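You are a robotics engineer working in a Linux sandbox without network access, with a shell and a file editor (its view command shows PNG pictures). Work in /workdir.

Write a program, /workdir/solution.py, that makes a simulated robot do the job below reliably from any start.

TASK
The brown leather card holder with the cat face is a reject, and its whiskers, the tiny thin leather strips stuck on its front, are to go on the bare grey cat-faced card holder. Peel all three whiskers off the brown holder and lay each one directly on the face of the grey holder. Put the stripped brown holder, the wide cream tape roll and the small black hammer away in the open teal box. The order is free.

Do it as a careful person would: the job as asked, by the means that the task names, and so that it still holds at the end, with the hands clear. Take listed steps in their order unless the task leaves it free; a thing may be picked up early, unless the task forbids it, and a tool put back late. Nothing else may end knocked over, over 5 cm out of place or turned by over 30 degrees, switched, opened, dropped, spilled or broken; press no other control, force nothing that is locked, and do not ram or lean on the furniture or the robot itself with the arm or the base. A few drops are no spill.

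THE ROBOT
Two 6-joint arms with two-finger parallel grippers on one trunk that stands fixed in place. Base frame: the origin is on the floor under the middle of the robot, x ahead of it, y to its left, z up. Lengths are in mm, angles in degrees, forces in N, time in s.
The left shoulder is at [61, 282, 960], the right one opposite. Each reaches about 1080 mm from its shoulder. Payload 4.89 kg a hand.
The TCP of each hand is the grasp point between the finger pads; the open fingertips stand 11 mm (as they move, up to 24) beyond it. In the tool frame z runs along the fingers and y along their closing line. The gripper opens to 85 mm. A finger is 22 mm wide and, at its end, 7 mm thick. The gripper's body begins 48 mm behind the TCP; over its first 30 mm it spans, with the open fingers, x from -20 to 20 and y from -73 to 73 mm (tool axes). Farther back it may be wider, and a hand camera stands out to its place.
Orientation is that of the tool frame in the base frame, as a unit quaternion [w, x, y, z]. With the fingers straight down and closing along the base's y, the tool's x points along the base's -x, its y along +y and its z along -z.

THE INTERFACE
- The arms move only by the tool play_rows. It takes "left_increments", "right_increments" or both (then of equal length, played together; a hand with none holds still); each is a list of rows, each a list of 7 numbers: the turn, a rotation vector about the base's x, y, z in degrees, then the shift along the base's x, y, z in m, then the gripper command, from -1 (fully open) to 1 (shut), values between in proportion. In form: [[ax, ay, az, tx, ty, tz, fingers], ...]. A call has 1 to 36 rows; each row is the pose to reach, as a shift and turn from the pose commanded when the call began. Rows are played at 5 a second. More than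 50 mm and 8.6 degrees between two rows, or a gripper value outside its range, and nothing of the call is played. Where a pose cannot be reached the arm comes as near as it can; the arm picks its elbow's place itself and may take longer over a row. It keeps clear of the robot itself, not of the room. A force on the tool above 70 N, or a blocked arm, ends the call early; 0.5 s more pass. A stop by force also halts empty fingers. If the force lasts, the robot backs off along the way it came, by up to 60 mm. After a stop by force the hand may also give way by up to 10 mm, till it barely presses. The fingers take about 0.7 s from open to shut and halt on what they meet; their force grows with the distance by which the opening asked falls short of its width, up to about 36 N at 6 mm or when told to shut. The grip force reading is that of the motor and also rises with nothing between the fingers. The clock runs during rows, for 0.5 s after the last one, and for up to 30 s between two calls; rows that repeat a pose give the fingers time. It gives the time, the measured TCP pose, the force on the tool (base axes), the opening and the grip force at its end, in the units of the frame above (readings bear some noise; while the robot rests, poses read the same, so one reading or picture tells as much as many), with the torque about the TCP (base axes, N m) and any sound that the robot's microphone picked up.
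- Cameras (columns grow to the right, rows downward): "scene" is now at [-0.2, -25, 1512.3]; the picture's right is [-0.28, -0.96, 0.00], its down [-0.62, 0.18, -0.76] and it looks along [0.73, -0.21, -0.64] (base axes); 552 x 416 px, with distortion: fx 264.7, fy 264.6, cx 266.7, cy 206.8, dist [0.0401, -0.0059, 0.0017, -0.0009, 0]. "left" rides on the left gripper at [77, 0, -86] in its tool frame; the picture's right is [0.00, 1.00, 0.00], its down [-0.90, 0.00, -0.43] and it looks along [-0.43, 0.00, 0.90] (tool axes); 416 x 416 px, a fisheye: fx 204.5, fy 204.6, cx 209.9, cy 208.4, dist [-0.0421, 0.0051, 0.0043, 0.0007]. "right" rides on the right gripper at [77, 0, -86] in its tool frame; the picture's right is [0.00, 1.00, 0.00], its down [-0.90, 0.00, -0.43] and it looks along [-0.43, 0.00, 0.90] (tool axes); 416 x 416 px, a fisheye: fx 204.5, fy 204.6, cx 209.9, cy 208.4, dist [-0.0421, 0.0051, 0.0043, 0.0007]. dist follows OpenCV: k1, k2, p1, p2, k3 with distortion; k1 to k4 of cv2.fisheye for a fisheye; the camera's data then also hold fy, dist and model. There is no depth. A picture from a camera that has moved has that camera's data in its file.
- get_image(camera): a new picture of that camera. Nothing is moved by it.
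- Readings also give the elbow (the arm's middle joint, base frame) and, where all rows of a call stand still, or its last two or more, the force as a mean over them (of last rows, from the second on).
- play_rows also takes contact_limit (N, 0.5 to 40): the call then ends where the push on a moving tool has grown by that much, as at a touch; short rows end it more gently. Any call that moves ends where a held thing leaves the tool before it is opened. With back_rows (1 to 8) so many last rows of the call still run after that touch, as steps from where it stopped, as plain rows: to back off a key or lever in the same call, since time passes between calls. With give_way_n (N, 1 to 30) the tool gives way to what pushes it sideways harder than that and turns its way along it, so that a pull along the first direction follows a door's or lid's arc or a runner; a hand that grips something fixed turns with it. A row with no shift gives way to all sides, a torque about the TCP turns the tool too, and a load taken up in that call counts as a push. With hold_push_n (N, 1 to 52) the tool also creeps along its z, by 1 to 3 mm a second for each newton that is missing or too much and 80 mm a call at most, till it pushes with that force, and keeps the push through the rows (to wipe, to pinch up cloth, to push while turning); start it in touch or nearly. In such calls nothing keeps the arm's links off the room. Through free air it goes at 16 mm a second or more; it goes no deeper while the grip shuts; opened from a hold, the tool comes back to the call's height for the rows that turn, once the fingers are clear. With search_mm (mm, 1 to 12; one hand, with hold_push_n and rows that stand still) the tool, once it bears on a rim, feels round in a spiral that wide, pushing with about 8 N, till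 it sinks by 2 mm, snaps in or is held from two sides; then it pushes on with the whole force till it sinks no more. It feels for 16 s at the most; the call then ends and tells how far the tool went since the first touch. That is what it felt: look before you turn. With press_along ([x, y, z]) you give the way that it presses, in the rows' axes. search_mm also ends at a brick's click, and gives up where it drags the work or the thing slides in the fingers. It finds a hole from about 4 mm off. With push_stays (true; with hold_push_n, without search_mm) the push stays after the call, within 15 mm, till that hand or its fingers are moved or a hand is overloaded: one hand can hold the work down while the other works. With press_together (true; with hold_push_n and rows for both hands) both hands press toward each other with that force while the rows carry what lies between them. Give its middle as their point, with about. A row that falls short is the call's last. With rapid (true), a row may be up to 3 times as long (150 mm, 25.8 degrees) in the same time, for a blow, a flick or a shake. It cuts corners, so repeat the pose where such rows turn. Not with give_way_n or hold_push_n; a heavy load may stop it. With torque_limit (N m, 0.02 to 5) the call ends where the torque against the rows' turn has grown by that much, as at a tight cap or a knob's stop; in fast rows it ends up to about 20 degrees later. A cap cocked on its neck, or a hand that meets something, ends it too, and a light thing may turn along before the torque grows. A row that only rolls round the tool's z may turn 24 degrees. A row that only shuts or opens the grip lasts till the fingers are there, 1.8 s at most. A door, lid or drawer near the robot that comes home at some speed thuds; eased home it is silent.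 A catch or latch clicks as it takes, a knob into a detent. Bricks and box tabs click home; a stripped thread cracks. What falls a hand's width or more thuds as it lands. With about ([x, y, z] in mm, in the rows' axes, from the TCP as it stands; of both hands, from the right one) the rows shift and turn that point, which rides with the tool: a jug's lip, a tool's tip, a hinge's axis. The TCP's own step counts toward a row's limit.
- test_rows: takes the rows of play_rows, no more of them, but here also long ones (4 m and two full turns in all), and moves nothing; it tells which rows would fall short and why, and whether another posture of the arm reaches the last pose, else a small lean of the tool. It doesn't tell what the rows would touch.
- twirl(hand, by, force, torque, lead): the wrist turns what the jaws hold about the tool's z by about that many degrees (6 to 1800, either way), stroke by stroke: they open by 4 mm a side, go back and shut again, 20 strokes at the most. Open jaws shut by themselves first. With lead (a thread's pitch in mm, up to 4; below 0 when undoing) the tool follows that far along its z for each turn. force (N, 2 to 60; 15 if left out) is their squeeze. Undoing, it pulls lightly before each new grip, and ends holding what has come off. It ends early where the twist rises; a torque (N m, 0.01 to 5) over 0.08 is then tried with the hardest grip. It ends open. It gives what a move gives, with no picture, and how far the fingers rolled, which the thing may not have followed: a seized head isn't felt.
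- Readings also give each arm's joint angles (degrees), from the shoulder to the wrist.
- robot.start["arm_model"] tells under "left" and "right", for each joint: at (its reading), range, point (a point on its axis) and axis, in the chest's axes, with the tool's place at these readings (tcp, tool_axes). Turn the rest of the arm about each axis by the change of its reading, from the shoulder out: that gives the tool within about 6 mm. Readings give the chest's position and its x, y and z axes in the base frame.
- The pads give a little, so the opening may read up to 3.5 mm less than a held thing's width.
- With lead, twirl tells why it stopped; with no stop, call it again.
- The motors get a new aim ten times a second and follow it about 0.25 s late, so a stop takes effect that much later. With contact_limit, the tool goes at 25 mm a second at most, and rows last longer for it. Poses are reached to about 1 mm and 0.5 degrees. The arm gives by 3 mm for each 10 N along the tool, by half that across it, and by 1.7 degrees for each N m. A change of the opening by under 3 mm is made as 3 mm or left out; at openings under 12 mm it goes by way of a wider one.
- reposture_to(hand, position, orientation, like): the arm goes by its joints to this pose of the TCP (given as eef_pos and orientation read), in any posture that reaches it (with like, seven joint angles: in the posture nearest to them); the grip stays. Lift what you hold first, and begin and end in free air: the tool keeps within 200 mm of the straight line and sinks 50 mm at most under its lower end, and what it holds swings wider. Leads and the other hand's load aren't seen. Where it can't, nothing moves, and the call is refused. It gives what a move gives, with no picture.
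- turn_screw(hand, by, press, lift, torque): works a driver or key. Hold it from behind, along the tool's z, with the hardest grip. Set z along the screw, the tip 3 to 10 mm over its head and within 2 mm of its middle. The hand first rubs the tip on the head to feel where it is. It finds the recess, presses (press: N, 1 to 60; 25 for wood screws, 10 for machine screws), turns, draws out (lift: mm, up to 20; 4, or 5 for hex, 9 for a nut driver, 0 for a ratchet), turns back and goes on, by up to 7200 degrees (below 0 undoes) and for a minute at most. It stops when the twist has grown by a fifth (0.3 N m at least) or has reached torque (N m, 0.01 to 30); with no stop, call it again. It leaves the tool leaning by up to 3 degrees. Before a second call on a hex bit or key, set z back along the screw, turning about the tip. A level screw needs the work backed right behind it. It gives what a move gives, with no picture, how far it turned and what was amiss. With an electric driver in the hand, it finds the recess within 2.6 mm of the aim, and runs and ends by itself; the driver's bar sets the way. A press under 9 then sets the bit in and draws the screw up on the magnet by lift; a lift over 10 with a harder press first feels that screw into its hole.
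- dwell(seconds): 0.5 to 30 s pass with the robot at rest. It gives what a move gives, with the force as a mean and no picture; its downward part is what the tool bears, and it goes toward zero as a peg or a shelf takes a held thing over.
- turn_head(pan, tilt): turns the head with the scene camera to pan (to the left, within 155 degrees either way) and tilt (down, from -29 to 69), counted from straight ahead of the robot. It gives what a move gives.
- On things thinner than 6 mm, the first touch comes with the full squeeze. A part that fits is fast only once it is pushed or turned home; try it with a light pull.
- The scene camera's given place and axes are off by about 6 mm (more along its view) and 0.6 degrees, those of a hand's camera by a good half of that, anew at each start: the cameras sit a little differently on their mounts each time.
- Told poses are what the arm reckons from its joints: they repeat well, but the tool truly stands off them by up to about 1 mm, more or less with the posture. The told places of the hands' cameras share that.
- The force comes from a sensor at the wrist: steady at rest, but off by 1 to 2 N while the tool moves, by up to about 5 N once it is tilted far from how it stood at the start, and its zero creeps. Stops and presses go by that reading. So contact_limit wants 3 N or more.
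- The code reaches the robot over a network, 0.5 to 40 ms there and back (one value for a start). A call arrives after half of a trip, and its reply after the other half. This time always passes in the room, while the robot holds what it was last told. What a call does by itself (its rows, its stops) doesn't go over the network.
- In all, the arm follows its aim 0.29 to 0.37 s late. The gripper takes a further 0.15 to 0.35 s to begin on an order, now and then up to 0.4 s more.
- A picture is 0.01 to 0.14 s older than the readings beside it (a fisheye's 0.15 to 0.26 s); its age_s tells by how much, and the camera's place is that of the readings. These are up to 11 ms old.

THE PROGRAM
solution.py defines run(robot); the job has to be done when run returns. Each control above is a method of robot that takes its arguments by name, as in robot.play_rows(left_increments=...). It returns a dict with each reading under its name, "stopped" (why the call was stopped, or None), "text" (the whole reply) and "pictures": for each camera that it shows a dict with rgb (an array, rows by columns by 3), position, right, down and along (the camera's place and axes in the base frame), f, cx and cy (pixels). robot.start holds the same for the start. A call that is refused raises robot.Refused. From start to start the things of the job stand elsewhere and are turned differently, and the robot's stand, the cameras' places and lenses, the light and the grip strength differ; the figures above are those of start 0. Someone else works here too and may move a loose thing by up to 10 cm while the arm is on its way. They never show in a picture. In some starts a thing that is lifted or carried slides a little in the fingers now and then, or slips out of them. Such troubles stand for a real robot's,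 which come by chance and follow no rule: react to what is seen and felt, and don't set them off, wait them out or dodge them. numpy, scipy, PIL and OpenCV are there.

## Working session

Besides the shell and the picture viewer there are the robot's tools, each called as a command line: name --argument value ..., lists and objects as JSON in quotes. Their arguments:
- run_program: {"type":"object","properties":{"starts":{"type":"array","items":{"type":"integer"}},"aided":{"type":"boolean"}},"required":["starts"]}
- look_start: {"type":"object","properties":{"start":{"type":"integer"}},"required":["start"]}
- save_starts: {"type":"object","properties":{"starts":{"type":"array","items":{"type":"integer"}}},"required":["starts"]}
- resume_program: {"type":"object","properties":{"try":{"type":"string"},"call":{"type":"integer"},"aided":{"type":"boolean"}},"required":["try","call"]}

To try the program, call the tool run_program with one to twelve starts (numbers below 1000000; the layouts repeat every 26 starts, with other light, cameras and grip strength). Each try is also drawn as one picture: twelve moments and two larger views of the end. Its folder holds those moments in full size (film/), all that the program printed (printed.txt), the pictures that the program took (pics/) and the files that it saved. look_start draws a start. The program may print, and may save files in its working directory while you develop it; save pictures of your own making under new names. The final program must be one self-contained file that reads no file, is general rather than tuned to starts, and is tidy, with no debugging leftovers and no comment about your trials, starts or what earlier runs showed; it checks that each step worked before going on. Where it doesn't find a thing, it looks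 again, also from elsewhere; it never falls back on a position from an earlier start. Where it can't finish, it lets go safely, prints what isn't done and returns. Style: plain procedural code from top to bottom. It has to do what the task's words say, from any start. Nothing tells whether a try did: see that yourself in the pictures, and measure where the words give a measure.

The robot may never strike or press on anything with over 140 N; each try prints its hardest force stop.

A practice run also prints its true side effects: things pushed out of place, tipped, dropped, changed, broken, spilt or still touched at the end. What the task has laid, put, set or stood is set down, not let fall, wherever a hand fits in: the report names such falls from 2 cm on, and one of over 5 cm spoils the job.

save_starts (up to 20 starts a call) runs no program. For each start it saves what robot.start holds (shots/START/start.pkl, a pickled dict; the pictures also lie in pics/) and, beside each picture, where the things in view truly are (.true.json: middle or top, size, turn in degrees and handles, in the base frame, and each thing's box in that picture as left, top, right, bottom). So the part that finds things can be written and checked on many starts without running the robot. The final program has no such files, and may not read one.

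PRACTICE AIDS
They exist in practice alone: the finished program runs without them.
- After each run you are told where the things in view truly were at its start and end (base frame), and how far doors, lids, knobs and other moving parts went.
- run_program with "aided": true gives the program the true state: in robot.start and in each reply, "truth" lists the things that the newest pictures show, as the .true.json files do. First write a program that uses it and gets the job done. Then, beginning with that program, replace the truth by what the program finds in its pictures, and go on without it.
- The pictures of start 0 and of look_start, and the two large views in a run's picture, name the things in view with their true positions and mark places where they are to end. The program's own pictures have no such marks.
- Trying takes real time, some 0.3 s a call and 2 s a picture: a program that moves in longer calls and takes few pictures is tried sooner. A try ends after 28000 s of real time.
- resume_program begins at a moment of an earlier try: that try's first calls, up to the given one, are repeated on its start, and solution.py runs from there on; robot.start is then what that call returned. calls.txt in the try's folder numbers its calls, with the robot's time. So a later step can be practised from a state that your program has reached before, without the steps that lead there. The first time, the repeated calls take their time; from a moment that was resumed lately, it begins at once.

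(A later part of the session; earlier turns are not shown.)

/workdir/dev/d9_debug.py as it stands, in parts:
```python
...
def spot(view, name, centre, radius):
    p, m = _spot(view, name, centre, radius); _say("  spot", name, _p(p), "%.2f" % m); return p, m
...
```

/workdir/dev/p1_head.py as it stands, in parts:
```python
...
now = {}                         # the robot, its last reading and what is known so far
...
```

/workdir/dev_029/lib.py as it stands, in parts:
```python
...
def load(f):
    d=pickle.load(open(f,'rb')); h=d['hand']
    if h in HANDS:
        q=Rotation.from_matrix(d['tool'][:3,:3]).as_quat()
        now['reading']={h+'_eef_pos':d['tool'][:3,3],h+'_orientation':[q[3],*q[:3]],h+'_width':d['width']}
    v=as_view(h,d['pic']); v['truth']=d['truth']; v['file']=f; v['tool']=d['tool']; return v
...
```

```bash
cd /workdir && cat dev/p3_plan.py
```

```text
# ---------------------------------------------------------------- ways to take and to place

def resting(pose, points, z):
    """The pose, raised or lowered until the lowest of its points lies at height z."""
    return raised(pose, z - carry(pose, points)[:, 2].min())


def pad_corners(width):
    return np.array([(x, y * (width / 2 + 7.5), fingertip(width)) for x in (-11, 11) for y in (-1, 1)])


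def pinch(x, y, yaw, pitch, roll, width, z):
    """A tool pose whose fingertips reach down to height z with their lowest stretch at (x, y)."""
    pose = pointing_down(yaw, pitch, roll)
    lowest = np.array([np.clip(pitch / 15.0, -1.0, 1.0) * 7.0, 0.0, fingertip(width)])
    pose[:2, 3] = np.array([x, y]) - (pose[:3, :3] @ lowest)[:2]
    return resting(pose, pad_corners(width), z)


def nearness(poses):
    """How far places in the box's frame lie from its middle towards the robot."""
    return poses[..., :2, 3] @ unit(np.linalg.inv(now["box"])[:2, 3])


def holder_ways():
    """The holder is taken across its pocket, or face down across its back, and let in with its free end first.

    The fingers lean, as their corners catch its thin edges better than their flat ends do.
    """
    holder = now["brown holder"]
    middle, width = (0.0, 74.0) if shows_its_back(now["views"][-1], holder) else (-8.0, 59.0)
    body = np.array([(x * 51.0, y * 37.5, z) for x in (-1, 1) for y in (-1, 1) for z in (0.0, FACE)])
    floor = BOX_FLOOR + TAPE_HEIGHT * ("tape roll" in now["stowed"])
    grasps, places = [], []
    for end in (0, 180):
        for x, cost in ((-36.0, 0.0), (-8.0, 60.0)):
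            cost += crowding(holder @ turn("z", end) @ shift(x), 52.0)
            for flip, pitch in itertools.product((0, 180), (-32, -16, 16, 24, 32, 40)):
                grasp = pinch(x, 0.0, flip, -pitch if flip else pitch, 0.0, width, 0.0)
                grasps.append((shift(0.0, middle) @ turn("z", end) @ grasp, cost + 0.2 * abs(pitch) + 5.0 * (flip == 0), end))
        for side, slope, ahead, aside in itertools.product(range(0, 360, 90), range(14, 66, 4), range(-8, 25, 8), (-6, 0, 6)):
            place = turn("z", side) @ shift(ahead, aside) @ turn("y", slope) @ turn("z", end)
            short = max(45.0 - ahead - 51.0 * np.cos(np.radians(slope)), 0.0)
            places.append((resting(place, body, floor), 1.5 * slope + 2.0 * short, end))
    return dict(body=body, grasps=grasps, places=places, wide=width + 11.0, held=(width - 7.0, width + 7.0),
                free=width + 9.0, feel=8.0, short=2.2, leeway=14.0)


def tape_ways():
    """The roll is taken by its wall and let in with its other side first, towards the box's near corner."""
    body = np.array([(x, y, z) for x, y in circle(TAPE_OUTER)[::2] for z in (0.0, TAPE_HEIGHT)])
    wall = (TAPE_OUTER + TAPE_INNER) / 2
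    grasps, places = [], []
    for around in range(0, 360, 30):
        for flip, pitch in itertools.product((0, 180), (-30, -15, 0, 15, 30)):
            grasp = turn("z", around) @ pinch(0.0, wall, flip, pitch, 0.0, 6.0, 6.0 - abs(pitch) / 15.0)
            grasps.append((grasp, 0.4 * abs(pitch) + clutter(now["tape roll"] @ turn("z", around) @ shift(0.0, 58.0)), around))
        for side, slope, x, y in itertools.product(range(0, 360, 45), (6, 12, 18, 24), (-10, 0, 10), (-10, 0, 10)):
            place = shift(x, y) @ turn("z", side) @ turn("x", slope) @ turn("z", -around)
            places.append((resting(place, body, BOX_FLOOR), slope - 0.5 * nearness(place), around))
    return dict(body=body, grasps=grasps, places=places, wide=22.0, held=(2.0, 12.0), free=16.0, feel=0.0,
                short=6.0, leeway=20.0)


def clutter(pose):
    """How unlike the bare cloth the latest picture looks around a place where a finger is to go down."""
    level, seen = top_down(now["views"][-1], grid(pose, 22, 12, 2.0), "level")
    around, seen_around = top_down(now["views"][-1], grid(pose, 120, 120, 8.0), "level")
    if not seen.any():
        return 20.0
    return 15.0 * (np.percentile(level[seen] @ DULLER, 80) - np.percentile(around[seen_around] @ DULLER, 15))


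def crowding(pose, half):
    """The cost of what lies in the way of two fingers that go down this far to either side of a place."""
    return sum(max(clutter(pose @ shift(0.0, y)) - 12.0, 0.0) for y in (-half, half))


def hammer_ways():
    """The hammer is longer than the box: it goes in head first and leans from corner to corner."""
    half, radius = HAMMER_LENGTH / 2, HEAD_THICKNESS / 2
    body = np.array([(x - half + radius, y * HEAD_LENGTH / 2, z + radius) for y in (-1, 1)
                     for x, z in ((radius, 0), (-radius, 0), (0, radius), (0, -radius))]
                    + [(x, y, 1.0) for x in np.linspace(-60.0, half, 15) for y in (-7.0, 7.0)])
    grasps, places = [], []
    stations = {x: cost + crowding(now["hammer"] @ shift(x), 24.0)
                for x, cost in ((-20, 0.0), (-5, 7.5), (10, 15.0), (25, 22.5), (40, 60.0))}
    for x, flip, pitch, roll in itertools.product(stations, (0, 180), range(-40, 41, 10), (-12, 0, 12)):
        grasp = pinch(x, 0.0, flip, pitch, roll, 14.0, 1.0)
        grasps.append((grasp, stations[x] + 0.5 * abs(pitch) + 2.0 * abs(roll), 0))
    for corner, slope, gap, roll in itertools.product(range(45, 360, 90), (35, 40, 45, 52, 60), (40, 46, 54), (-20, 0, 20)):
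        head = turn("z", corner) @ shift(gap - BOX_INNER * 2 ** 0.5)
        place = head @ turn("y", -slope) @ turn("x", roll) @ shift(half - radius, 0.0, -radius)
        cost = slope + max(gap, 46) + 0.15 * nearness(head) + 1.5 * abs(roll)
        places.append((resting(place, body, BOX_FLOOR), cost, 0))
    return dict(body=body, grasps=grasps, places=places, wide=28.0, held=(7.0, 20.0), free=28.0, feel=0.0,
                short=6.0, leeway=40.0)


def sliding_ways(name):
    """To be slid, the box is pinched by a wall and the grey holder across its pocket."""
    leans = list(itertools.product((0, 180), (-20, 20)))
    if name == "box":
        grasps = [turn("z", side) @ pinch(0.0, (BOX_INNER + BOX_OUTER) / 2, flip, pitch, 0.0, 3.0, BOX_RIM - 12.0)
                  for side in range(0, 360, 90) for flip, pitch in leans]
        return dict(grasps=grasps, wide=20.0, held=(0.0, 6.0), feel=0.0, short=0.0)
    grasps = [pinch(x, -8.0, flip, pitch, 0.0, 59.0, 0.0) for x in (0.0, -30.0, 30.0) for flip, pitch in leans]
    return dict(grasps=grasps, wide=70.0, held=(52.0, 66.0), feel=8.0, short=2.2)


WAYS = {"brown holder": holder_ways, "tape roll": tape_ways, "hammer": hammer_ways}


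def room_inside(poses, points):
    """How far points that enter the box stay from its walls; the poses are in the box's frame."""
    spots = carry(poses, points)
    return np.maximum(BOX_INNER - np.abs(spots[..., :2]).max(-1), spots[..., 2] - BOX_RIM).min(-1)


def room_outside(poses, width):
    """How far a hand at these poses stays from the outside of the box."""
    if "box" not in now:
        return np.full(poses.shape[:-2], np.inf)
    spots = carry(np.linalg.inv(now["box"]) @ poses, hand_outline(width))
    return np.maximum(np.abs(spots[..., :2]).max(-1) - BOX_OUTER, spots[..., 2] - BOX_RIM).min(-1)


def best_drop(hand, ways, grasp, key, start, spare):
    """The cheapest placement in the box for a thing held at this grasp, as its cost and the tool's pose."""
    places = np.array([place for place, _, other in ways["places"] if other == key])
    costs = np.array([cost for _, cost, other in ways["places"] if other == key])
    drops = now["box"] @ places @ grasp
    good = reachable(hand, drops, spare) & reachable(hand, raised(drops, OVER_RIM), spare)
    if not good.any():
        return np.inf, None
    places, drops, costs = places[good], drops[good], costs[good]
    room = np.minimum(room_inside(places, ways["body"]), room_inside(places @ grasp, hand_outline(ways["free"])))
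    costs = costs + 0.15 * tilt_of(drops) + 3.0 * np.maximum(8.0 - room, 0.0) + np.where(room < 3.5, np.inf, 0.0)
    costs += 0.15 * np.maximum(twist_between(hand, start, drops) - 40.0, 0.0)
    return costs.min(), drops[np.argmin(costs)]


def stopover(hand, grasp, start):
    """The tool's pose that sets a held thing down where the brown holder lay; None if that can't be done."""
    drops = np.array([now["free place"] @ turn("z", yaw) @ grasp for yaw in range(0, 360, 15)])
    good = reachable(hand, drops, 6.0) & reachable(hand, raised(drops, OVER_RIM), 6.0)
    vacant = "brown holder" in now["stowed"] or apart(now["brown holder"], now["free place"]) > 60.0
    drops = drops[good & vacant & (room_outside(drops, OPEN) > 8.0)]
    return drops[np.argmin(twist_between(hand, start, drops))] if len(drops) else None


def on_the_rim(pose):
    return pose[2, 3] > BENCH + BOX_RIM / 2


def best_grasp(name, ways, hands):
    """The cost, the hand and the grasp that bring a thing into the box with the least tilting and the most room."""
    body, least_room = hand_outline(ways["wide"]), -2.0 if on_the_rim(now[name]) else 8.0
    options = []
    for hand, (grasp, cost, key) in itertools.product(hands, ways["grasps"]):
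        pick = now[name] @ grasp
        if not (reachable(hand, pick, 6.0) and reachable(hand, at_height(pick, TRAVEL), 6.0)):
            continue
        if carry(pick, body)[body[:, 2] < -30.0, 2].min() < BENCH + 22.0:
            continue
        tips = carry(np.array([pick] + now["failed"]), fingertip(ways["wide"]) * UP[None])[:, 0]
        if room_outside(pick, ways["wide"]) < least_room or np.any(np.linalg.norm(tips[1:] - tips[0], axis=1) < 18.0):
            cost += HEMMED
        onward = best_drop(hand, ways, grasp, key, pick, 6.0)[0]
        if not np.isfinite(onward) and stopover(hand, grasp, pick) is not None:
            onward = HEMMED / 2
        options.append((cost + onward + 10.0 * (hand != now["hand"]), hand, grasp, key))
    best = min(options, key=lambda option: option[0], default=[np.inf])
    if not np.isfinite(best[0]):
        raise Trouble(f"neither arm can bring the {name} into the box")
    return best


def gaps_to(poses, points, half_x, half_y):
    """How far points stay outside a rectangle around each pose."""
    if not len(points):
        return np.full(poses.shape[:-2], np.inf)
    local = np.abs(carry(np.linalg.inv(poses), np.asarray(points)))
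    return np.maximum(local[..., 0] - half_x, local[..., 1] - half_y).min(-1)


def points_of(whiskers):
    return [point for whisker in whiskers for point in carry(whisker, STRIP)]


def cheapest(hand, poses, costs, width, what, room=8.0):
    """The number of the cheapest tool pose that is in reach and clear of the box."""
    costs = costs + 0.02 * twist_between(hand, now["aim"][hand], poses)
    costs = np.where(reachable(hand, poses, 4.0), costs, np.inf)
    for index in np.argsort(costs)[:3000]:
        if np.isfinite(costs[index]) and room_outside(poses[index], width) > room:
            return index
    raise Trouble("the hand can't get to " + what)


def relief(points, whiskers=(), margin=0.0):
    """How high the holders and these whiskers stand over the bench, at the points or within a margin of them."""
    height = np.zeros(points.shape[:-1])
    for holder in holders_out():
        x, y = places_in(holder, points)
        nose = np.hypot(x, y + 7.5) < 4.5 + margin
        lip = 0.2 * np.maximum(y + margin - 11.0, 0.0) * (np.abs(x) < 35.0 + margin)
        height += (FACE - 0.5 + nose + lip) * (np.abs(x) < 51.0 + margin) * (np.abs(y + 7.5) < 30.0 + margin)
    for whisker in whiskers:
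        x, y = places_in(whisker, points)
        height += 6.0 * (np.abs(x) < WHISKER_LENGTH / 2 + margin) * (np.abs(y) < 2.5 + margin)
    return height


def underside(whisker):
    """Points along a whisker, at the heights at which it rests on what lies under it."""
    along = np.linspace(-1.0, 1.0, 27)
    points = carry(whisker, along[:, None] * STRIP[-1])
    lines = np.linspace(-4.0, 4.0, 33)[:, None] * along
    lines += (relief(points) - lines).max(1, keepdims=True)
    points[:, 2] = BENCH + lines[np.argmin(lines.mean(1))]
    return points


def rise_to_rest(poses, grip, whiskers, margin):
    """How far each tool pose must be raised for the fingertips to stay on top of all that they sweep over."""
    across = np.linspace(np.mean(grip["held"]) / 2, grip["wide"] / 2 + 7.5, 5)
    soles = carry(poses, np.array([(x, side * y, fingertip(grip["wide"]))
                                   for x in np.linspace(-11.0, 11.0, 12) for y in across for side in (1, -1)]))
    return (BENCH + relief(soles, whiskers, margin) - soles[..., 2]).max(1)


def pinches(grip):
    """The grasps of one kind in a whisker's frame, and their costs on level ground.

    A whisker is curved and may roll out of a pinch across it, most of all where the pads span all of it.
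    """
    if grip is BY_ENDS:
        shapes = [(0.0, y, yaw, roll, 0.04 * y * y + 0.5 * abs(roll))
                  for y in range(-8, 9) for yaw in (90, -90) for roll in range(-6, 7, 3)]
    else:
        shapes = [(x, 0.0, yaw, 0.0, 9.0 + 0.12 * (abs(x) - 9.0) ** 2) for x in range(-16, 17) for yaw in (0, 180)]
    return (np.array([pinch(x, y, yaw, 0.0, roll, grip["wide"], 0.0) for x, y, yaw, roll, _ in shapes]),
            np.array([shape[-1] for shape in shapes]))


def whisker_grasp(hand, base, whiskers, others):
    """The whisker that is best taken first, the kind of pinch, the grasp, and how much higher the fingers will land.

    The pads have to reach down to the whisker's underside, without treading on another whisker.
    """
    placed = [now[base] @ whisker for whisker in whiskers + others]
    options, poses, costs = [], [], []
    for index, grip in itertools.product(range(len(whiskers)), (BY_ENDS, BY_SIDES)):
        grasps, cost = pinches(grip)
        picks, crowd = placed[index] @ grasps, placed[:index] + placed[index + 1:]
        x, _, z = np.moveaxis(carry(np.linalg.inv(picks), underside(placed[index])), -1, 0)
        short = np.where(np.abs(x) < 10.5, z, -np.inf).max(1) - fingertip(grip["wide"])
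        for margin, weight in ((0.3, 8.0), (1.5, 2.0), (3.0, 0.7)):
            cost += weight * np.maximum(short + rise_to_rest(picks, grip, crowd, margin) - 0.6 * (grip is BY_ENDS), 0.0)
        for failed in now["failed"]:
            alike = np.abs(picks[:, :3, 1] @ failed[:3, 1])
            cost += alike * np.maximum(12.0 - 0.6 * np.linalg.norm(picks[:, :2, 3] - failed[:2, 3], axis=1), 0.0)
        options += [(index, grip, grasp, rise) for grasp, rise in zip(grasps, rise_to_rest(picks, grip, [], 1.5))]
        poses, costs = poses + list(picks), costs + list(cost)
    best = cheapest(hand, np.array(poses), np.array(costs), BY_ENDS["wide"], "a whisker")
    return options[best]


def whisker_place(hand, grip, grasp, laid):
    """Where on the grey holder's face the held whisker goes: beside the nose, and clear of those laid before."""
    x, y, yaw = np.reshape(np.meshgrid(np.arange(-33, 34, 6), np.arange(-26, 11, 3), np.arange(0, 360, 15)), (3, -1))
    places = np.tile(np.eye(4), (len(x), 1, 1))
    places[:, :3, :3] = Rotation.from_rotvec(yaw[:, None] * UP, degrees=True).as_matrix()
    places[:, :3, 3] = np.c_[x, y, np.full(len(x), FACE)]
    drops, crowd = now["grey holder"] @ places @ grasp, [now["grey holder"] @ whisker for whisker in laid]
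    costs = np.min([np.hypot(x - a, y - b) for a, b in ((-27, 1), (-27, -18), (27, -8))], 0)
    costs += 0.15 * np.abs((yaw + 90) % 180 - 90) + 0.2 * np.maximum(twist_between(hand, now["aim"][hand], drops) - 40.0, 0.0)
    costs += 4.0 * (rise_to_rest(drops, grip, crowd, 0.5) + rise_to_rest(drops, grip, crowd, 3.0))
    costs += 4.0 * np.maximum(5.0 - gaps_to(places, points_of(laid) + list(NOSE), WHISKER_LENGTH / 2, 2.5), 0.0)
    costs += 10.0 * np.maximum(6.0 - inside_face(places), 0.0)
    return places[cheapest(hand, drops, costs, grip["wide"], "the grey holder's face")]


def inside_face(whiskers):
    """How far whiskers, given in a holder's frame, stay inside the edge of its face."""
    points = carry(whiskers, STRIP)
    return np.minimum(50.0 - np.abs(points[..., 0]), 29.0 - np.abs(points[..., 1] + 7.5)).min(-1)
```

```bash
cd /workdir && sed -n 1,330p dev/p4_job.py
```

```text
# ---------------------------------------------------------------- getting about

def move(hand, *goals, **options):
    stopped = go(hand, *goals, **options)
    if stopped:
        raise Trouble(stopped)


def shifted_along_arm(hand, poses, distances):
    """Copies of the poses, moved level away from the shoulder by each of the distances."""
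    poses = np.repeat(poses[..., None, :, :], len(distances), -3)
    poses[..., :2, 3] += np.asarray(distances)[:, None] * unit(poses[..., :2, 3] - SHOULDER[hand][:2])
    return poses


def within_reach(hand, pose):
    poses = shifted_along_arm(hand, pose, sorted(range(-300, 300, 5), key=abs))
    stretch = posture(hand, poses)[0]
    return poses[np.argmax((stretch > STRETCH_MIN) & (stretch < STRETCH_MAX))]


def route(hand, goal, width, lowest):
    """The poses that lead up and across to a goal: no lower than told, and high enough to clear the box."""
    start = now["aim"][hand]
    for height in np.arange(lowest, max(lowest, TRAVEL) + 61.0, 20.0):
        up, over = (within_reach(hand, at_height(pose, max(pose[2, 3], height))) for pose in (start, goal))
        if room_outside(way_between(hand, up, over)[::12], max(width, now["width"][hand])).min() > 8.0:
            break
    return [up] * bool(up[2, 3] > start[2, 3] + 1.0), [over] * bool(over[2, 3] > goal[2, 3] + 1.0)


def travel(hand, goal, width=None, lowest=TRAVEL, settle=3, step=40.0):
    """Goes up, across and down to the goal; the fingers open no wider before they are up."""
    width = now["width"][hand] if width is None else width
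    up, over = route(hand, goal, width, lowest)
    if up and width > now["width"][hand]:
        move(hand, up.pop(), step=step)
    move(hand, *up, *over, goal, width=width, settle=settle, step=step)


def bring(hand, goal, lowest):
    """Eases the load off its ground and takes it to the goal by the direct way."""
    start = now["aim"][hand]
    up, over = route(hand, goal, now["width"][hand], lowest)
    easing = [raised(start, 3.0), raised(start, 10.0)] if start[2, 3] < LOW - 10.0 else []
    move(hand, *easing, *up, *over, goal, step=45.0, settle=2)
    check_hold()


def park(hand):
    travel(hand, shift(530.0, SIDE[hand] * 500.0, BENCH + 400.0) @ pointing_down(0.0), OPEN, settle=0)


def use(hand):
    """Clears the way for a hand and, the first time, finds how its camera sits from views of the bench."""
    if now["hand"] != hand:
        park(HANDS[hand == HANDS[0]])
        now["hand"] = hand
    if hand not in now["surveys"]:
        near, far = now["survey line"]
        views = []
        for part, height, twist, pitch in ((0.1, 280, -80, 0), (1.0, 280, 80, 0), (0.5, 230, 0, 10),
                                           (0.2, 200, -40, 0), (0.7, 260, -130, 0), (0.3, 260, 130, 0)):
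            views.append(look_at(near + part * (far - near), height, twist, pitch))
            if len(views) >= 4 and calibrate(views):
                break
        now["surveys"][hand] = views


# ---------------------------------------------------------------- looking

def look():
    hand = now["hand"]
    now["views"].append(as_view(hand, now["robot"].get_image(camera=hand)["pictures"][hand]))
    return now["views"][-1]


def viewpoint(target, height, yaw, pitch):
    """The tool pose that puts the camera at this height, with the target in clear view beside the fingers."""
    pose = pointing_down(yaw, pitch)
    eye = on_bench(*target[:2], yaw) @ shift(-height * np.tan(np.radians(pitch + 10.0)), 0.0, height)
    pose[:3, 3] = eye[:3, 3] - pose[:3, :3] @ CAMERA_IN_TOOL
    return pose


def look_at(target, height, twist=None, pitch=0):
    """Takes a picture of a point on the bench from above, as nearly as the arm allows."""
    hand = now["hand"]
    twist = posture(hand, now["aim"][hand])[1] if twist is None else twist
    pulls = np.array([0, -20, 20, -50, 50, -90, 90, -140, 140, -200, -300, -450])
    choices = list(itertools.product((0, 40, 110), range(0, 360, 15), (-15, 0, 10, 20, 30)))
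    poses = shifted_along_arm(hand, np.array([viewpoint(target, height + more, *rest) for more, *rest in choices]), pulls)
    costs = (np.array([0.5 * more + abs(lean - pitch) for more, _, lean in choices])[:, None] + 0.6 * np.abs(pulls)
             + 0.2 * np.abs(posture(hand, poses)[1] - twist) + np.where(reachable(hand, poses, 12.0), 0.0, np.inf))
    for pose in poses.reshape(-1, 4, 4)[np.argsort(costs.ravel())]:
        if room_outside(pose, OPEN) > 15.0:
            travel(hand, pose, OPEN)
            return look()


def sightings(name, views):
    """Where these views seem to show a thing, the best match first."""
    found = []
    for view in views:
        eye = camera_pose(view)
        ahead = np.clip((BENCH - eye[2, 3]) / min(eye[2, 2], -0.5) * (0.5 if view["fisheye"] else 1.0), 0.0, None)
        centre = np.r_[(eye[:3, 3] + ahead * eye[:3, 2])[:2], BENCH]
        found.append(spot(view, name, centre, min(1.4 * (eye[2, 3] - BENCH), 600.0)))
    return [pose for pose, match in sorted(found, key=lambda fit: -fit[1]) if match > 0.68 * SURE[name]
            and pose[0, 3] > ROBOT_FRONT and min(apart(pose, shift(*SHOULDER[hand])) for hand in HANDS) < REACH]


def follow(name, leads, height):
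    """Looks from close above at places where a thing may be; gives the view that shows it for sure, or None."""
    tried = []
    while leads and len(tried) < 5:
        lead = leads.pop(0)
        looks = sum(apart(lead, other) < 40.0 for other in tried)
        if looks < 2:
            tried.append(lead)
            twist = (posture(now["hand"], now["aim"][now["hand"]])[1] + 270.0) % 360.0 - 180.0 if looks else None
            view = look_at(lead[:3, 3], height, twist)
            pose, match = spot(view, name, lead[:3, 3], 130.0)
            remote = "box" in now and apart(pose, now["box"]) > 400.0
            if match > max(SURE[name], 0.8 * remote) and apart(pose, lead) < 50.0:
                now[name] = pose
                return view
            leads = sightings(name, [view]) + leads
    return None


def locate(name, height=260.0):
    """Finds a thing from close above: where it was, where pictures hint at it, or else all over the bench."""
    hand, known = now["hand"], [now[other][:3, 3] for other in (name, "box", "brown holder") if other in now]
    view = follow(name, [now[name]] if name in now else sightings(name, now["views"][:3] + now["views"][3:][-4:]), height)
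    lookouts = [np.array([x, y, BENCH]) for x in (420, 660, 900) for y in range(-720, 721, 240)
                if 300.0 < np.hypot(x, y - SHOULDER[hand][1]) < 1050.0]
    lookouts = sorted(lookouts, key=lambda point: np.linalg.norm(point - (known or [tool(hand)[:3, 3]])[0]))[:9]
    while view is None and lookouts:
        view = follow(name, sightings(name, [look_at(lookouts.pop(0), 380.0)]), height)
    if view is None:
        raise Trouble(f"the {name} is nowhere to be seen")
    return view


def moved_by(name, pose):
    """How far the ends of a thing stand off their known places at this pose."""
    if SHAPES[name][1] == 1:
        return apart(pose, now[name])
    return np.abs(carry(pose, STRIP * 4) - carry(now[name], STRIP * 4)).max()


def stayed_put(name, view, slack):
    """Tells whether the part of a thing that a view shows is where it was."""
    pose, match = fit_outline(view, name, now[name], 0.3)
    return match > 0.6 and moved_by(name, pose) < slack


def still_there(name, view, slack):
    """Updates a thing's pose from a view that shows enough of it; tells whether it has stayed put."""
    pose, match = fit_outline(view, name, now[name])
    if match < SURE[name] or apart(pose, now[name]) > 5.0:
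        other, better = spot(view, name, now[name][:3, 3], 125.0)
        if better > match + 0.05:
            pose, match = other, better
    if match < 0.78 * SURE[name]:
        if stayed_put(name, view, 4.0):
            return True
        raise Trouble(f"the {name} is not where it was")
    moved, now[name] = moved_by(name, pose), pose
    return moved < slack


def look_past(name, hover, width, **options):
    """Goes near a pose that hovers over a thing, but to where the fingers don't hide the thing, and looks."""
    hand = now["hand"]
    middle = now[name][:3, 3] + SHAPES[name][0] * UP
    poses = np.array([shift(x, y) @ hover for x in range(-150, 151, 10) for y in range(-150, 151, 10)])
    x, y, z = (carry(np.linalg.inv(poses), middle[None])[:, 0] - CAMERA_IN_TOOL).T
    hidden = np.maximum(np.degrees(np.arctan2(-x, z)) - 19.0, 0.0) + np.maximum(np.degrees(np.arctan2(np.abs(y), z)) - 15.0, 0.0)
    costs = hidden + 0.05 * np.linalg.norm(poses[:, :2, 3] - hover[:2, 3], axis=1)
    travel(hand, poses[cheapest(hand, poses, costs, BY_ENDS["wide"], "the " + name)], width, **options)
    return look()


# ---------------------------------------------------------------- the whiskers

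def whiskers_on_brown(first_side):
    """Looks at the brown holder's face from close by and from three sides."""
    hand, name = now["hand"], "brown holder"
    locate(name)
    poses = []
    for side in range(first_side, first_side + 360, 120):
        options = [viewpoint(now[name][:3, 3], height, yaw_of(now[name]) + side + more, 28)
                   for height in (90, 110) for more in (0, 20, -20, 40, -40)]
        poses += [pose for pose in options if reachable(hand, pose, 6.0) and room_outside(pose, OPEN) > 15.0][:1]
    backwards = posture(hand, now["aim"][hand])[1] > 0.0
    seen = []
    for pose in sorted(poses, key=lambda pose: posture(hand, pose)[1], reverse=bool(backwards)):
        travel(hand, pose, OPEN, lowest=LOW + 25.0)
        view = look()
        if not still_there(name, view, 20.0):
            raise Trouble("the brown holder was moved")
        seen.append((view, now[name]))
    if len(seen) < 2:
        raise Trouble("the brown holder can't be seen from close by")
    calibrate(now["surveys"][hand] + [view for view, _ in seen])
    return stuck_whiskers(seen)


def whiskers_on_grey():
    """The whiskers that lie well on the grey holder's face and those that lie askew, in its frame."""
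    view = locate("grey holder", 150.0)
    laid, askew = [], []
    for whisker in laid_whiskers(view, now["grey holder"]):
        clear = gaps_to(whisker, points_of(laid) + list(NOSE), WHISKER_LENGTH / 2 - 2.0, 0.5) > 0.0
        (laid if clear and inside_face(whisker) > -1.0 else askew).append(whisker)
    return laid, askew


def dropped_whiskers():
    """Searches the bench outwards from the holders; gives the first whisker that two views agree on."""
    brown, grey = now["brown holder"][:3, 3], now["grey holder"][:3, 3]
    middle = on_bench(*((brown + grey) / 2)[:2], np.degrees(np.arctan2(*(grey - brown)[1::-1])))
    spots = [(0, 0), (-85, 0), (85, 0), (0, 85), (0, -85)] + list(circle(210.0)[::6])
    for target in carry(middle, np.insert(np.array(spots, float), 2, 0.0, axis=1)):
        for whisker in fallen_whiskers(look_at(target, 160.0), target, 120.0):
            placed = now["bench"] @ whisker
            misses = sum(apart(placed, failed) < 20.0 for failed in now["failed"])
            if misses < 4 and inside_face(np.linalg.inv(now["grey holder"]) @ placed) < -1.0:
                for again in fallen_whiskers(look_at(placed[:3, 3], 140.0), placed[:3, 3], 45.0):
                    if gaps_to(whisker, [again[:3, 3]], 6.0, 3.0) < 0.0:
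                        return [again]
    now["searches"] += 1
    raise Trouble("a whisker is nowhere to be seen")


def take_whisker(base, whiskers, others):
    """Pinches one of the whiskers with the fingertips on its ground; gives the way it is held."""
    hand = now["hand"]
    index, grip, grasp, rise = whisker_grasp(hand, base, whiskers, others)
    hover = raised(now[base] @ whiskers[index] @ grasp, HOVER)
    if base != "bench" and not still_there(base, look_past(base, hover, grip["wide"], lowest=LOW), 20.0):
        raise Trouble(f"the {base} was moved")
    pick = raised(now[base] @ whiskers.pop(index) @ grasp, rise)
    travel(hand, raised(pick, 7.0), grip["wide"], lowest=LOW, step=25.0, settle=1)
    now["failed"].append(pick)
    if not touch(hand, raised(pick, -9.0)) or tool(hand)[2, 3] > pick[2, 3] + 2.5:
        raise Trouble("the fingers found no level ground beside the whisker")
    if grip is BY_ENDS:
        move(hand, raised(now["aim"][hand], fingertip(WHISKER_LENGTH) - fingertip(grip["wide"])))
        set_fingers(hand, WHISKER_LENGTH - 5.0)
    else:
        for width in (8.0, 0.0):
            press(hand, 3.5)
            set_fingers(hand, width)
    take_up("whisker", pick, grip["held"], carry(np.linalg.inv(grasp), STRIP))
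    if base != "bench":
        peel(base)
    return grip, grasp


def peel(base):
    """Rocks the hand over the fingertip nearer the holder's middle and lifts; checks that the holder stays behind."""
    hand = now["hand"]
    start, width = now["aim"][hand], opening(hand)
    side = np.sign((now[base][:3, 3] - start[:3, 3]) @ start[:3, 1])
    pivot = start @ shift(0.0, side * (width / 2 + 7.5), fingertip(width))
    for angle in ROCKS:
        rocked = pivot @ turn("x", side * angle) @ np.linalg.inv(pivot) @ start
        if room_outside(rocked, width) < 2.0:
            rocked = start
        move(hand, rocked, rocked, raised(rocked, 4.0), at_height(start, LOW), settle=1)
        check_hold()
        view, lifted = look(), tool(hand) @ np.linalg.inv(start) @ now[base]
        if fit_outline(view, base, lifted, 0.3)[1] < max(fit_outline(view, base, now[base], 0.3)[1], 0.5):
            return
        touch(hand, start, step=3.0)
    raise Trouble(f"the whisker does not come off the {base}")


def lay_whisker(grip, grasp, laid):
    """Lays the pinched whisker down on the grey holder's face."""
    hand, name = now["hand"], "grey holder"
    for _ in range(3):
        drop = now[name] @ whisker_place(hand, grip, grasp, laid) @ grasp
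        bring(hand, raised(drop, 7.0), LOW)
        if stayed_put(name, look(), 6.0):
            break
        if still_there(name, look_past(name, raised(drop, HOVER), None, lowest=LOW), 4.0):
            bring(hand, raised(drop, 7.0), LOW)
            break
    else:
        raise Trouble("the grey holder keeps moving")
    if not touch(hand, raised(drop, -4.0)):
        raise Trouble("the grey holder's face was not felt")
    move(hand, raised(now["aim"][hand], 0.8))
    release(hand, grip["wide"] - 1.0)
    move(hand, raised(now["aim"][hand], 12.0), step=4.0)


def move_whiskers():
    """Goes on until three whiskers are seen lying on the grey holder's face."""
    use(now["whisker hand"])
    stuck, due = [], None
    for round_ in range(14):
        laid, askew = whiskers_on_grey()
        if len(laid) >= 3 and not stuck:
            now["stripped"] = True
            return
        if now["searches"] >= 2:
            break
        try:
            if len(laid) != due and "brown holder" not in now["stowed"]:
                due = None
                stuck = whiskers_on_brown(-90 + 60 * round_)[:3 - len(laid)]
                now["stripped"] = not stuck
            due = len(laid) + 1
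            if stuck:
                hold = take_whisker("brown holder", stuck, [])
            elif askew:
                hold = take_whisker("grey holder", askew, laid)
            else:
                hold = take_whisker("bench", dropped_whiskers(), [])
            lay_whisker(*hold, laid)
        except Trouble as trouble:
            recover(trouble)
    raise Trouble("not all three whiskers lie on the grey holder")
```

```bash
cd /workdir && sed -n 331,640p dev/p4_job.py; cat dev/d9_debug.py; cat dev/lib.py
```

```text
# ---------------------------------------------------------------- holding and letting go

def take_up(name, pick, widths, body):
    """Notes what the fingers have closed on; a pick that gave no hold stays on the list of failed ones."""
    now["load"] = dict(name=name, origin=pick, widths=widths, body=body)
    check_hold()
    now["failed"].pop()


def close_on(pick, ways, depth):
    """Goes down to a pick, or feels for the ground this far below it, and shuts the fingers unless something bars them."""
    hand = now["hand"]
    if touch(hand, raised(pick, 12.0), step=5.0, force=6.0) or touch(hand, raised(pick, -depth), step=2.0):
        # The fingers reach farther as they close.
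        open_, closed = (carry(pick, pad_corners(width))[:, 2].min() for width in (ways["wide"], np.mean(ways["held"])))
        if now["aim"][hand][2, 3] > pick[2, 3] + closed - open_ + ways["short"]:
            return False
        move(hand, raised(now["aim"][hand], max(open_ - closed - 0.8, 0.0)))
    set_fingers(hand, 0.0)
    return True


def holding():
    return now["load"]["widths"][0] < opening(now["hand"]) < now["load"]["widths"][1]


def check_hold():
    if not holding():
        raise Trouble(f"the {now['load']['name']} is not between the fingers")


def release(hand, width):
    set_fingers(hand, width)
    now["load"] = None


def recover(trouble):
    """Sets down what is still in the fingers where it was taken from, and lifts the hand clear."""
    print("Trying again:", trouble)
    hand, load = now["hand"], now["load"]
    if load:
        set_fingers(hand, now["width"][hand])
        try:
            if holding() and np.linalg.norm(tool(hand)[:3, 3] - load["origin"][:3, 3]) > 10.0:
                travel(hand, raised(load["origin"], 20.0), lowest=max(tool(hand)[2, 3], LOW), settle=0)
                touch(hand, raised(load["origin"], -2.0), step=3.0)
        except Trouble as more:
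            print("While setting it down:", more)
        release(hand, min(opening(hand) + 11.0, OPEN))
    go(hand, within_reach(hand, at_height(now["aim"][hand], max(now["aim"][hand][2, 3], TRAVEL))), step=25.0)


# ---------------------------------------------------------------- after a fall

def slide(starts, way):
    """Lowers the shut fingertips at the first point they can and draws them level, pressing on what they meet there."""
    hand = now["hand"]
    choices = list(itertools.product(range(len(starts)), range(0, 360, 15), range(0, 46, 15)))
    poses = np.array([pinch(*starts[i][:2], yaw, pitch, 0.0, 0.0, starts[i][2]) for i, yaw, pitch in choices])
    room = np.min([room_outside(shift(*part * way) @ poses, 0.0) for part in np.linspace(0.0, 1.0, 7)], 0)
    costs = np.array([8.0 * i + pitch for i, _, pitch in choices]) - np.minimum(room, 12.0)
    costs[~reachable(hand, shift(*way) @ poses, 4.0) | (room < 3.0)] = np.inf
    pose = poses[cheapest(hand, poses, costs, 0.0, "a fallen thing", 3.0)]
    travel(hand, raised(pose, 30.0), 0.0)
    if touch(hand, pose, step=3.0):
        go(hand, now["aim"][hand], shift(*way) @ now["aim"][hand], step=4.0, hold_push_n=6.0, press_along=[0.0, 0.0, -1.0])
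    else:
        touch(hand, shift(*way) @ pose, step=5.0, force=8.0)
    move(hand, raised(now["aim"][hand], 30.0), step=10.0)


def gaps_around(name, pose):
    """How far a thing at this pose stays from the box and from the grey holder."""
    points = carry(pose, np.insert(SHAPES[name][2][:, :2], 2, 0.0, axis=1))
    return np.array([gaps_to(now["box"], points, BOX_OUTER, BOX_OUTER), gaps_to(now["grey holder"], points, 51.0, 37.0)])


def slide_clear(name):
    """Slides a thing that the fingers can't get around towards open ground, only a little if it touches the grey holder."""
    pose, ways = now[name], np.c_[circle(1.0)[::3], np.zeros(16)]
    costs = [clutter(shift(*80.0 * way) @ on_bench(*pose[:2, 3], np.degrees(np.arctan2(way[1], way[0])) + 90.0))
             - np.minimum(gaps_around(name, shift(*30.0 * way) @ pose), 30.0) @ (1.0, 1.5) for way in ways]
    length = 22.0 if gaps_around(name, pose)[1] < 10.0 else 45.0
    middle = -35.0 if name == "hammer" else 0.0
    slide(carry(pose, np.array([(middle + x, 0.0, 0.0) for x in (0, -15, 15, -30, 30)])), length * ways[np.argmin(costs)])
    now["failed"].clear()


def topple():
    """Looks at the box's walls from outside, and wipes along the one that the brown holder leans on, if any."""
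    for yaw in range(0, 360, 90):
        side = now["box"] @ turn("z", yaw)
        view = look_at((side @ shift(170.0))[:3, 3], 230.0)
        level, seen = top_down(view, grid(side @ shift(BOX_OUTER, 0.0, 40.0) @ turn("y", 90), 24, 63, 3.0), "level")
        if places_in(side, camera_pose(view)[:3, 3])[0] > 110.0 and np.mean(seen & (redness(level) > 0.3)) > 0.06:
            along = -np.sign(places_in(side, now["grey holder"][:3, 3])[1]) * side[:3, 1]
            slide([(side @ shift(BOX_OUTER + 18.0, 0.0, 12.0))[:3, 3] - 150.0 * along], 235.0 * along)
            return


def put_back(name, stood):
    """Pinches the box or the grey holder and slides it towards where it stood before something fell against it."""
    hand, symmetry, ways = now["hand"], SHAPES[name][1], sliding_ways(name)
    for _ in range(2):
        if still_there(name, look_at(now[name][:3, 3], 280.0), 10.0):
            break
    pose = now[name]
    spin = (yaw_of(stood) - yaw_of(pose) + symmetry / 2) % symmetry - symmetry / 2
    if apart(pose, stood) < 30.0 and abs(spin) < 18.0:
        return
    way = shift(*0.8 * (stood - pose)[:3, 3] + UP) @ pose @ turn("z", 0.8 * spin) @ np.linalg.inv(pose)
    picks = [pose @ grasp for grasp in ways["grasps"]]
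    for pick in sorted(picks, key=lambda pick: tilt_of(pick) + 0.1 * twist_between(hand, now["aim"][hand], pick)):
        stages = np.array([raised(pick, 50.0), pick, way @ pick, raised(way @ pick, 50.0)])
        if reachable(hand, stages, 6.0).all() and (name == "box" or room_outside(stages, ways["wide"]).min() > 5.0):
            travel(hand, stages[0], ways["wide"])
            if close_on(pick, ways, ways["feel"]):
                touch(hand, way @ now["aim"][hand], step=4.0, force=12.0)
                set_fingers(hand, ways["wide"])
                move(hand, raised(now["aim"][hand], 50.0), step=15.0)
                now[name] = way @ pose @ shift(z=-1.0)
                locate(name, 280.0)
                return


# ---------------------------------------------------------------- into the box

def take(name):
    """Grips a thing in a way that lets it go into the box; gives that way."""
    hand = best_grasp(name, WAYS[name](), HANDS)[1]
    if hand != now["hand"]:
        use(hand)
        locate("box", 290.0)
        locate(name)
    ways = WAYS[name]()
    cost, hand, grasp, key = best_grasp(name, ways, [hand])
    if cost > HEMMED:
        slide_clear(name)
        raise Trouble(f"the fingers had no room around the {name}")
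    now["failed"].append(now[name] @ grasp)
    travel(hand, raised(now[name] @ grasp, 60.0), ways["wide"])
    if not still_there(name, look(), 10.0):
        raise Trouble(f"the {name} was moved")
    now["failed"][-1] = pick = now[name] @ grasp
    if not close_on(pick, ways, 0.0 if on_the_rim(now[name]) else ways["feel"]):
        raise Trouble(f"the fingers came down on something beside the {name}")
    take_up(name, pick, ways["held"], carry(np.linalg.inv(grasp), ways["body"]))
    return ways, grasp, key


def lower_into_box(name, ways, grasp, key):
    hand, lowest = now["hand"], now["load"]["origin"][2, 3] + OVER_RIM
    for _ in range(3):
        cost, drop = best_drop(hand, ways, grasp, key, now["aim"][hand], 0.0)
        if not np.isfinite(cost):
            nearer = stopover(hand, grasp, now["aim"][hand])
            if nearer is not None:
                bring(hand, raised(nearer, OVER_RIM), lowest)
                now["load"]["origin"], now[name] = nearer, nearer @ np.linalg.inv(grasp)
            raise Trouble(f"the {name} won't go into the box as it is held")
        above = raised(drop, OVER_RIM)
        bring(hand, above, lowest)
        if stayed_put("box", look(), 3.0):
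            break
        if still_there("box", look_past("box", above, None, lowest=above[2, 3]), 4.0):
            bring(hand, above, lowest)
            break
    else:
        raise Trouble("the box keeps moving")
    depths = np.arange(0.0, 11.0)
    lower = np.linalg.inv(now["box"]) @ np.array([raised(drop, -depth) for depth in depths])
    depth = np.max(depths * (room_inside(lower, hand_outline(ways["free"])) > 3.0))
    stopped = go(hand, raised(drop, -depth), step=4.0, contact_limit=3.0)
    if holding() and ways["leeway"] < tool(hand)[2, 3] - drop[2, 3] < HEAP:
        # What stands propped up in the box may settle under a light push.
        stopped = go(hand, raised(drop, -depth), step=4.0, contact_limit=6.0)
    if tool(hand)[2, 3] - drop[2, 3] > HEAP:
        go(hand, above, step=15.0)
        raise Trouble(f"the {name} did not get down into the box: {stopped}")
    for _ in range(3):
        release(hand, ways["free"])
        if opening(hand) > ways["free"] - 2.5:
            break
        # The box's walls bar the fingers, and the box would come up with them.
        set_fingers(hand, 0.0)
        move(hand, raised(now["aim"][hand], 6.0), step=3.0)
    move(hand, above, step=15.0)


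def shows_in_box(view, name):
    """The roll shows as a pale ring, the holder as a brown patch and the hammer as a long, unbroken dark line."""
    if name == "tape roll":
        fits = [spot(view, "tape roll in the box", now["box"][:3, 3] + height * UP, 24.0) for height in (6.0, 14.0, 26.0)]
        return max(match for _, match in fits) > 0.4
    level, seen = top_down(view, grid(raised(now["box"], BOX_RIM), 58, 58, 1.0), "level")
    if name == "brown holder":
        return np.sum(seen & (redness(level) > 0.25)) > 250
    pale, runs = np.percentile(level[seen, 0], 90), []
    for yaw in range(0, 180, 4):
        points = grid(turn("z", yaw) @ shift(z=BOX_RIM), 84, 40, 2.0)
        level, seen = top_down(view, carry(now["box"], points), "level")
        red = np.where(seen & (np.abs(points[..., :2]).max(-1) < 59.0), level[..., 0], pale)
        runs.append(cv2.dilate(cv2.blur(red, (3, 2)), np.ones((1, 55), np.uint8)).min())
    return min(runs) < pale - 0.95


def is_in_box(name, leads):
    """Looks into the box, and for a thing where it may have fallen; notes where it lies if it is not inside."""
    view = locate("box", 290.0)
    if leads and name != "hammer":
        pose, match = spot(view, name, raised(now["box"], BOX_RIM)[:3, 3], 90.0)
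        leads = [pose] * bool(match > 0.9 * SURE[name]) + leads
    if follow(name, leads, 260.0) is None:
        if shows_in_box(view, name):
            return True
        if name == "brown holder":
            topple()
        locate(name)
    return np.abs(places_in(now["box"], now[name][:3, 3])).max() < BOX_INNER and not on_the_rim(now[name])


def put_away(name):
    """Goes on until the thing is seen inside the box."""
    if name == "brown holder" and not now["stripped"]:
        raise Trouble("it may still carry a whisker")
    locate(name)
    stood = {}
    for _ in range(12):
        leads = []
        try:
            lower_into_box(name, *take(name))
        except Trouble as trouble:
            leads = [now[name], on_bench(*tool(now["hand"])[:2, 3], 0.0)]
            if now["load"] and not stood:
                stood = {other: now[other] for other in ("box", "grey holder")}
            recover(trouble)
        if is_in_box(name, leads):
            break
    else:
        raise Trouble(f"the {name} is not in the box")
    now["stowed"].append(name)
    for other, pose in stood.items():
        attempt(f"keeping the {other} in its place", put_back, other, pose)


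# ---------------------------------------------------------------- the job

def get_bearings():
    """Finds the box and the holders, and takes up the hand that reaches both holders."""
    now["hand"] = HANDS[0]
    park(HANDS[1])
    locate("brown holder")
    now["free place"] = now["brown holder"]
    near = now["brown holder"][:3, 3]
    towards = [pose[:3, 3] - near for pose in sightings("box", now["views"][:3]) if apart(pose, now["brown holder"]) > 100.0]
    now["survey line"] = near, near + 240.0 * unit((towards + [near])[0] * (1.0, 1.0, 0.0))
    use(HANDS[0])
    locate("box", 290.0)
    locate("grey holder", 150.0)
    picks = np.array([raised(now[name], 30.0) @ pointing_down(0.0) for name in ("brown holder", "grey holder")])
    stretches = {hand: posture(hand, picks)[0] for hand in HANDS}
    spares = {hand: min(STRETCH_MAX - stretch.max(), stretch.min() - STRETCH_MIN) for hand, stretch in stretches.items()}
    now["whisker hand"] = max(HANDS, key=lambda hand: min(spares[hand], 40.0))


def attempt(what, step, *arguments):
    """Runs a step; where it fails, lets go and notes it as undone."""
    now["undone"].pop(what, None)
    try:
        step(*arguments)
    except Trouble as trouble:
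        now["undone"][what] = trouble
        if now["load"]:
            recover(trouble)
    return what not in now["undone"]


def run(robot):
    now.clear()
    now.update(robot=robot, reading=robot.start, bench=shift(z=BENCH), mount={}, surveys={}, failed=[], stowed=[])
    now.update(aim={hand: tool(hand) for hand in HANDS}, width=dict.fromkeys(HANDS, OPEN))
    now.update(load=None, searches=0, stripped=False, undone={})
    now["views"] = [as_view(camera, picture) for camera, picture in robot.start["pictures"].items()]
    if attempt("the whole job", get_bearings):
        # The roll lies in the holder's way to the box, so it goes in first. The hammer leans over both.
        attempt("putting the tape roll away", put_away, "tape roll")
        laid = attempt("moving the whiskers", move_whiskers)
        for name in ("brown holder", "tape roll", "hammer", "brown holder"):
            if name not in now["stowed"]:
                attempt(f"putting the {name} away", put_away, name)
        if laid:
            attempt("keeping the whiskers on the grey holder", move_whiskers)
    attempt("drawing the hand back", park, now["hand"])
    for what, trouble in now["undone"].items():
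        print(f"Not done: {what} ({trouble})")


import pickle, time, traceback
_log = open("log.txt", "w")
def _say(*a):
    print("%6.1f" % now["reading"]["time_s"], *a, file=_log, flush=True)
def _who():
    return "/".join(f.name for f in traceback.extract_stack()[:-2] if f.name in globals() and f.name[0] != "_" and f.name not in ("run", "attempt", "go", "move"))[-60:]
def _p(p): return "(%.1f %.1f %.1f y%.0f)" % (*p[:3, 3], yaw_of(p))
_play, _look, _spot, _fit, _strips, _still, _run, _recover, _cal = play, look, spot, fit_outline, strips, still_there, run, recover, calibrate
def play(hand, poses, **o):
    s = _play(hand, poses, **o); r = now["reading"]
    _say("play", hand, _who(), len(poses), o or "", r[hand + "_eef_pos"], "goal", np.round(poses[-1][:3, 3], 1).tolist(), "tilt %.0f" % tilt_of(poses[-1]), "F", r[hand + "_wrist_force"], "T", r[hand + "_wrist_torque"], "w", r[hand + "_width"], (s or "")[:60], [l for l in r["text"].splitlines() if "sound" in l or "hear" in l] or "")
    return s
def look():
    hand = now["hand"]; r = now["robot"].get_image(camera=hand); now["n"] = now.get("n", 0) + 1
    now["views"].append(as_view(hand, r["pictures"][hand]))
    tag = "%02d_%s" % (now["n"], _who().replace("/", "-")[-40:])
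    pickle.dump({"pic": r["pictures"][hand], "truth": r.get("truth"), "hand": hand, "tool": tool(hand), "width": opening(hand), "now": {k: v for k, v in now.items() if k in SHAPES or k in ("mount", "load")}}, open(tag + ".pkl", "wb"))
    _say("LOOK", tag, [(t["name"][:9], t.get("centre"), t.get("yaw"), t.get("tilt")) for t in r.get("truth") or [] if any(w in t["name"] for w in ("holder", "whisker", "tape roll", "hammer", "gift")) and "centre" in t])
    return now["views"][-1]
def spot(view, name, centre, radius):
    p, m = _spot(view, name, centre, radius); _say("  spot", name, _p(p), "%.2f" % m); return p, m
def strips(e, p, l):
    f = _strips(e, p, l); _say("  strips", [_p(x) for x in f]); return f
def still_there(name, view, slack):
    b = now[name]; m = _fit(view, name, b)[1]; s = _still(name, view, slack); _say("  still", name, _p(b), _p(now[name]), "%.2f" % m, s); return s
_stay = stayed_put
def stayed_put(name, view, slack):
    s = _stay(name, view, slack); p, m = _fit(now["views"][-1], name, now[name], 0.3); _say("  glance", name, "%.2f %.2f d%.1f" % (m, _fit(now["views"][-1], name, now[name], 1.0)[1], np.abs(carry(p, STRIP * 4) - carry(now[name], STRIP * 4)).max()), s); return s
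_peel = peel
def peel(base):
    hand = now["hand"]; start = now["aim"][hand]; _peel(base); v = now["views"][-1]
    _say("  peel lifted %.2f stayed %.2f" % (_fit(v, base, tool(hand) @ np.linalg.inv(start) @ now[base], 0.3)[1], _fit(v, base, now[base], 0.3)[1]))
def recover(t):
    _say("TROUBLE", t); _recover(t)
def calibrate(views):
    ok = _cal(views); m = now["mount"][views[0]["camera"]]; _say("  calibrate", ok, np.round(m[:3, 3], 1), np.round(Rotation.from_matrix(m[:3, :3]).as_rotvec(degrees=True), 2)); return ok
def run(robot):
    try: _run(robot)
    except Exception: print(traceback.format_exc()[-900:]); _say(traceback.format_exc())
    print("end %.0f s" % now["reading"]["time_s"])
import glob,pickle,time,json,os,sys
for f in sorted(glob.glob('/workdir/dev/p[1234]*.py')): exec(open(f).read())
now['mount']={}; now['stripped']=False
NAMES={'brown':'brown cat holder','grey':'cat card holder','tape':'double-sided tape roll','hammer':'small hammer','box':'gift box'}
def load(f):
    d=pickle.load(open(f,'rb')); h=d['hand']
    if h in HANDS:
        q=Rotation.from_matrix(d['tool'][:3,:3]).as_quat()
        now['reading']={h+'_eef_pos':d['tool'][:3,3],h+'_orientation':[q[3],*q[:3]],h+'_width':d['width']}
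    v=as_view(h,d['pic']); v['truth']=d['truth']; v['file']=f; v['tool']=d['tool']; return v
def truth(v,k):
    for t in v['truth'] or []:
        if t['name']==NAMES[k]: return on_bench(*t.get('centre',t.get('top'))[:2],t['yaw'])
def bgr(im,gain=1): return np.ascontiguousarray(np.clip(im*gain,0,255).astype(np.uint8)[...,::-1])
def tile(ims,cols,out='v.png',sc=1):
    ims=[cv2.resize(i if i.ndim==3 else cv2.cvtColor(i,cv2.COLOR_GRAY2BGR),None,fx=sc,fy=sc,interpolation=cv2.INTER_CUBIC) for i in ims]
    H=max(i.shape[0] for i in ims);W=max(i.shape[1] for i in ims)
    ims=[cv2.copyMakeBorder(i,0,H-i.shape[0],0,W-i.shape[1],0) for i in ims]
    while len(ims)%cols: ims.append(ims[0]*0)
    cv2.imwrite(out,cv2.vconcat([cv2.hconcat(ims[i:i+cols]) for i in range(0,len(ims),cols)]))
np.set_printoptions(precision=2,suppress=True,linewidth=160)
def start_views(s):
    d=pickle.load(open(f'/workdir/shots/{s}/start.pkl','rb')); now['reading']=d
    T={}
    for c in ['scene','left','right']:
        for t in json.load(open(f'/workdir/shots/{s}/pics/000_{c}.true.json'))['things']:
            for k,n in NAMES.items():
                if t['name']==n: T[k]=on_bench(*t.get('centre',t.get('top'))[:2],t['yaw'])
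    return [as_view(c,d['pictures'][c]) for c in ('scene','left','right')],T
FULL={'brown':'brown holder','grey':'grey holder','tape':'tape roll','hammer':'hammer','box':'box'}
def err(p,T,name):
    sym=SHAPES[name][1]
    return apart(p,T), 0 if sym==1 else (yaw_of(p)-yaw_of(T)+sym/2)%sym-sym/2
```

```bash
cd /workdir && cat > /tmp/b.py <<'E'
exec(open('/workdir/dev/lib.py').read())
fs=sorted(glob.glob('/workdir/runs/0[234]*_start*/*on_grey*.pkl'))
print(len(fs))
rows=[]
for f in fs:
    d=pickle.load(open(f,'rb'))
    if 'grey holder' not in d['now']: continue
    now['mount']=d['now']['mount']; now['load']=None; v=load(f)
    p,m=spot(v,'grey holder',d['now']['grey holder'][:3,3],60.)
    if m<0.8: continue
    rows.append((f,p))
pickle.dump(rows,open('/tmp/grey_rows.pkl','wb')); print(len(rows))
E
time python3 /tmp/b.py
```

```text
349
253
real	0m57.891s
user	0m56.019s
sys	0m1.119s
```

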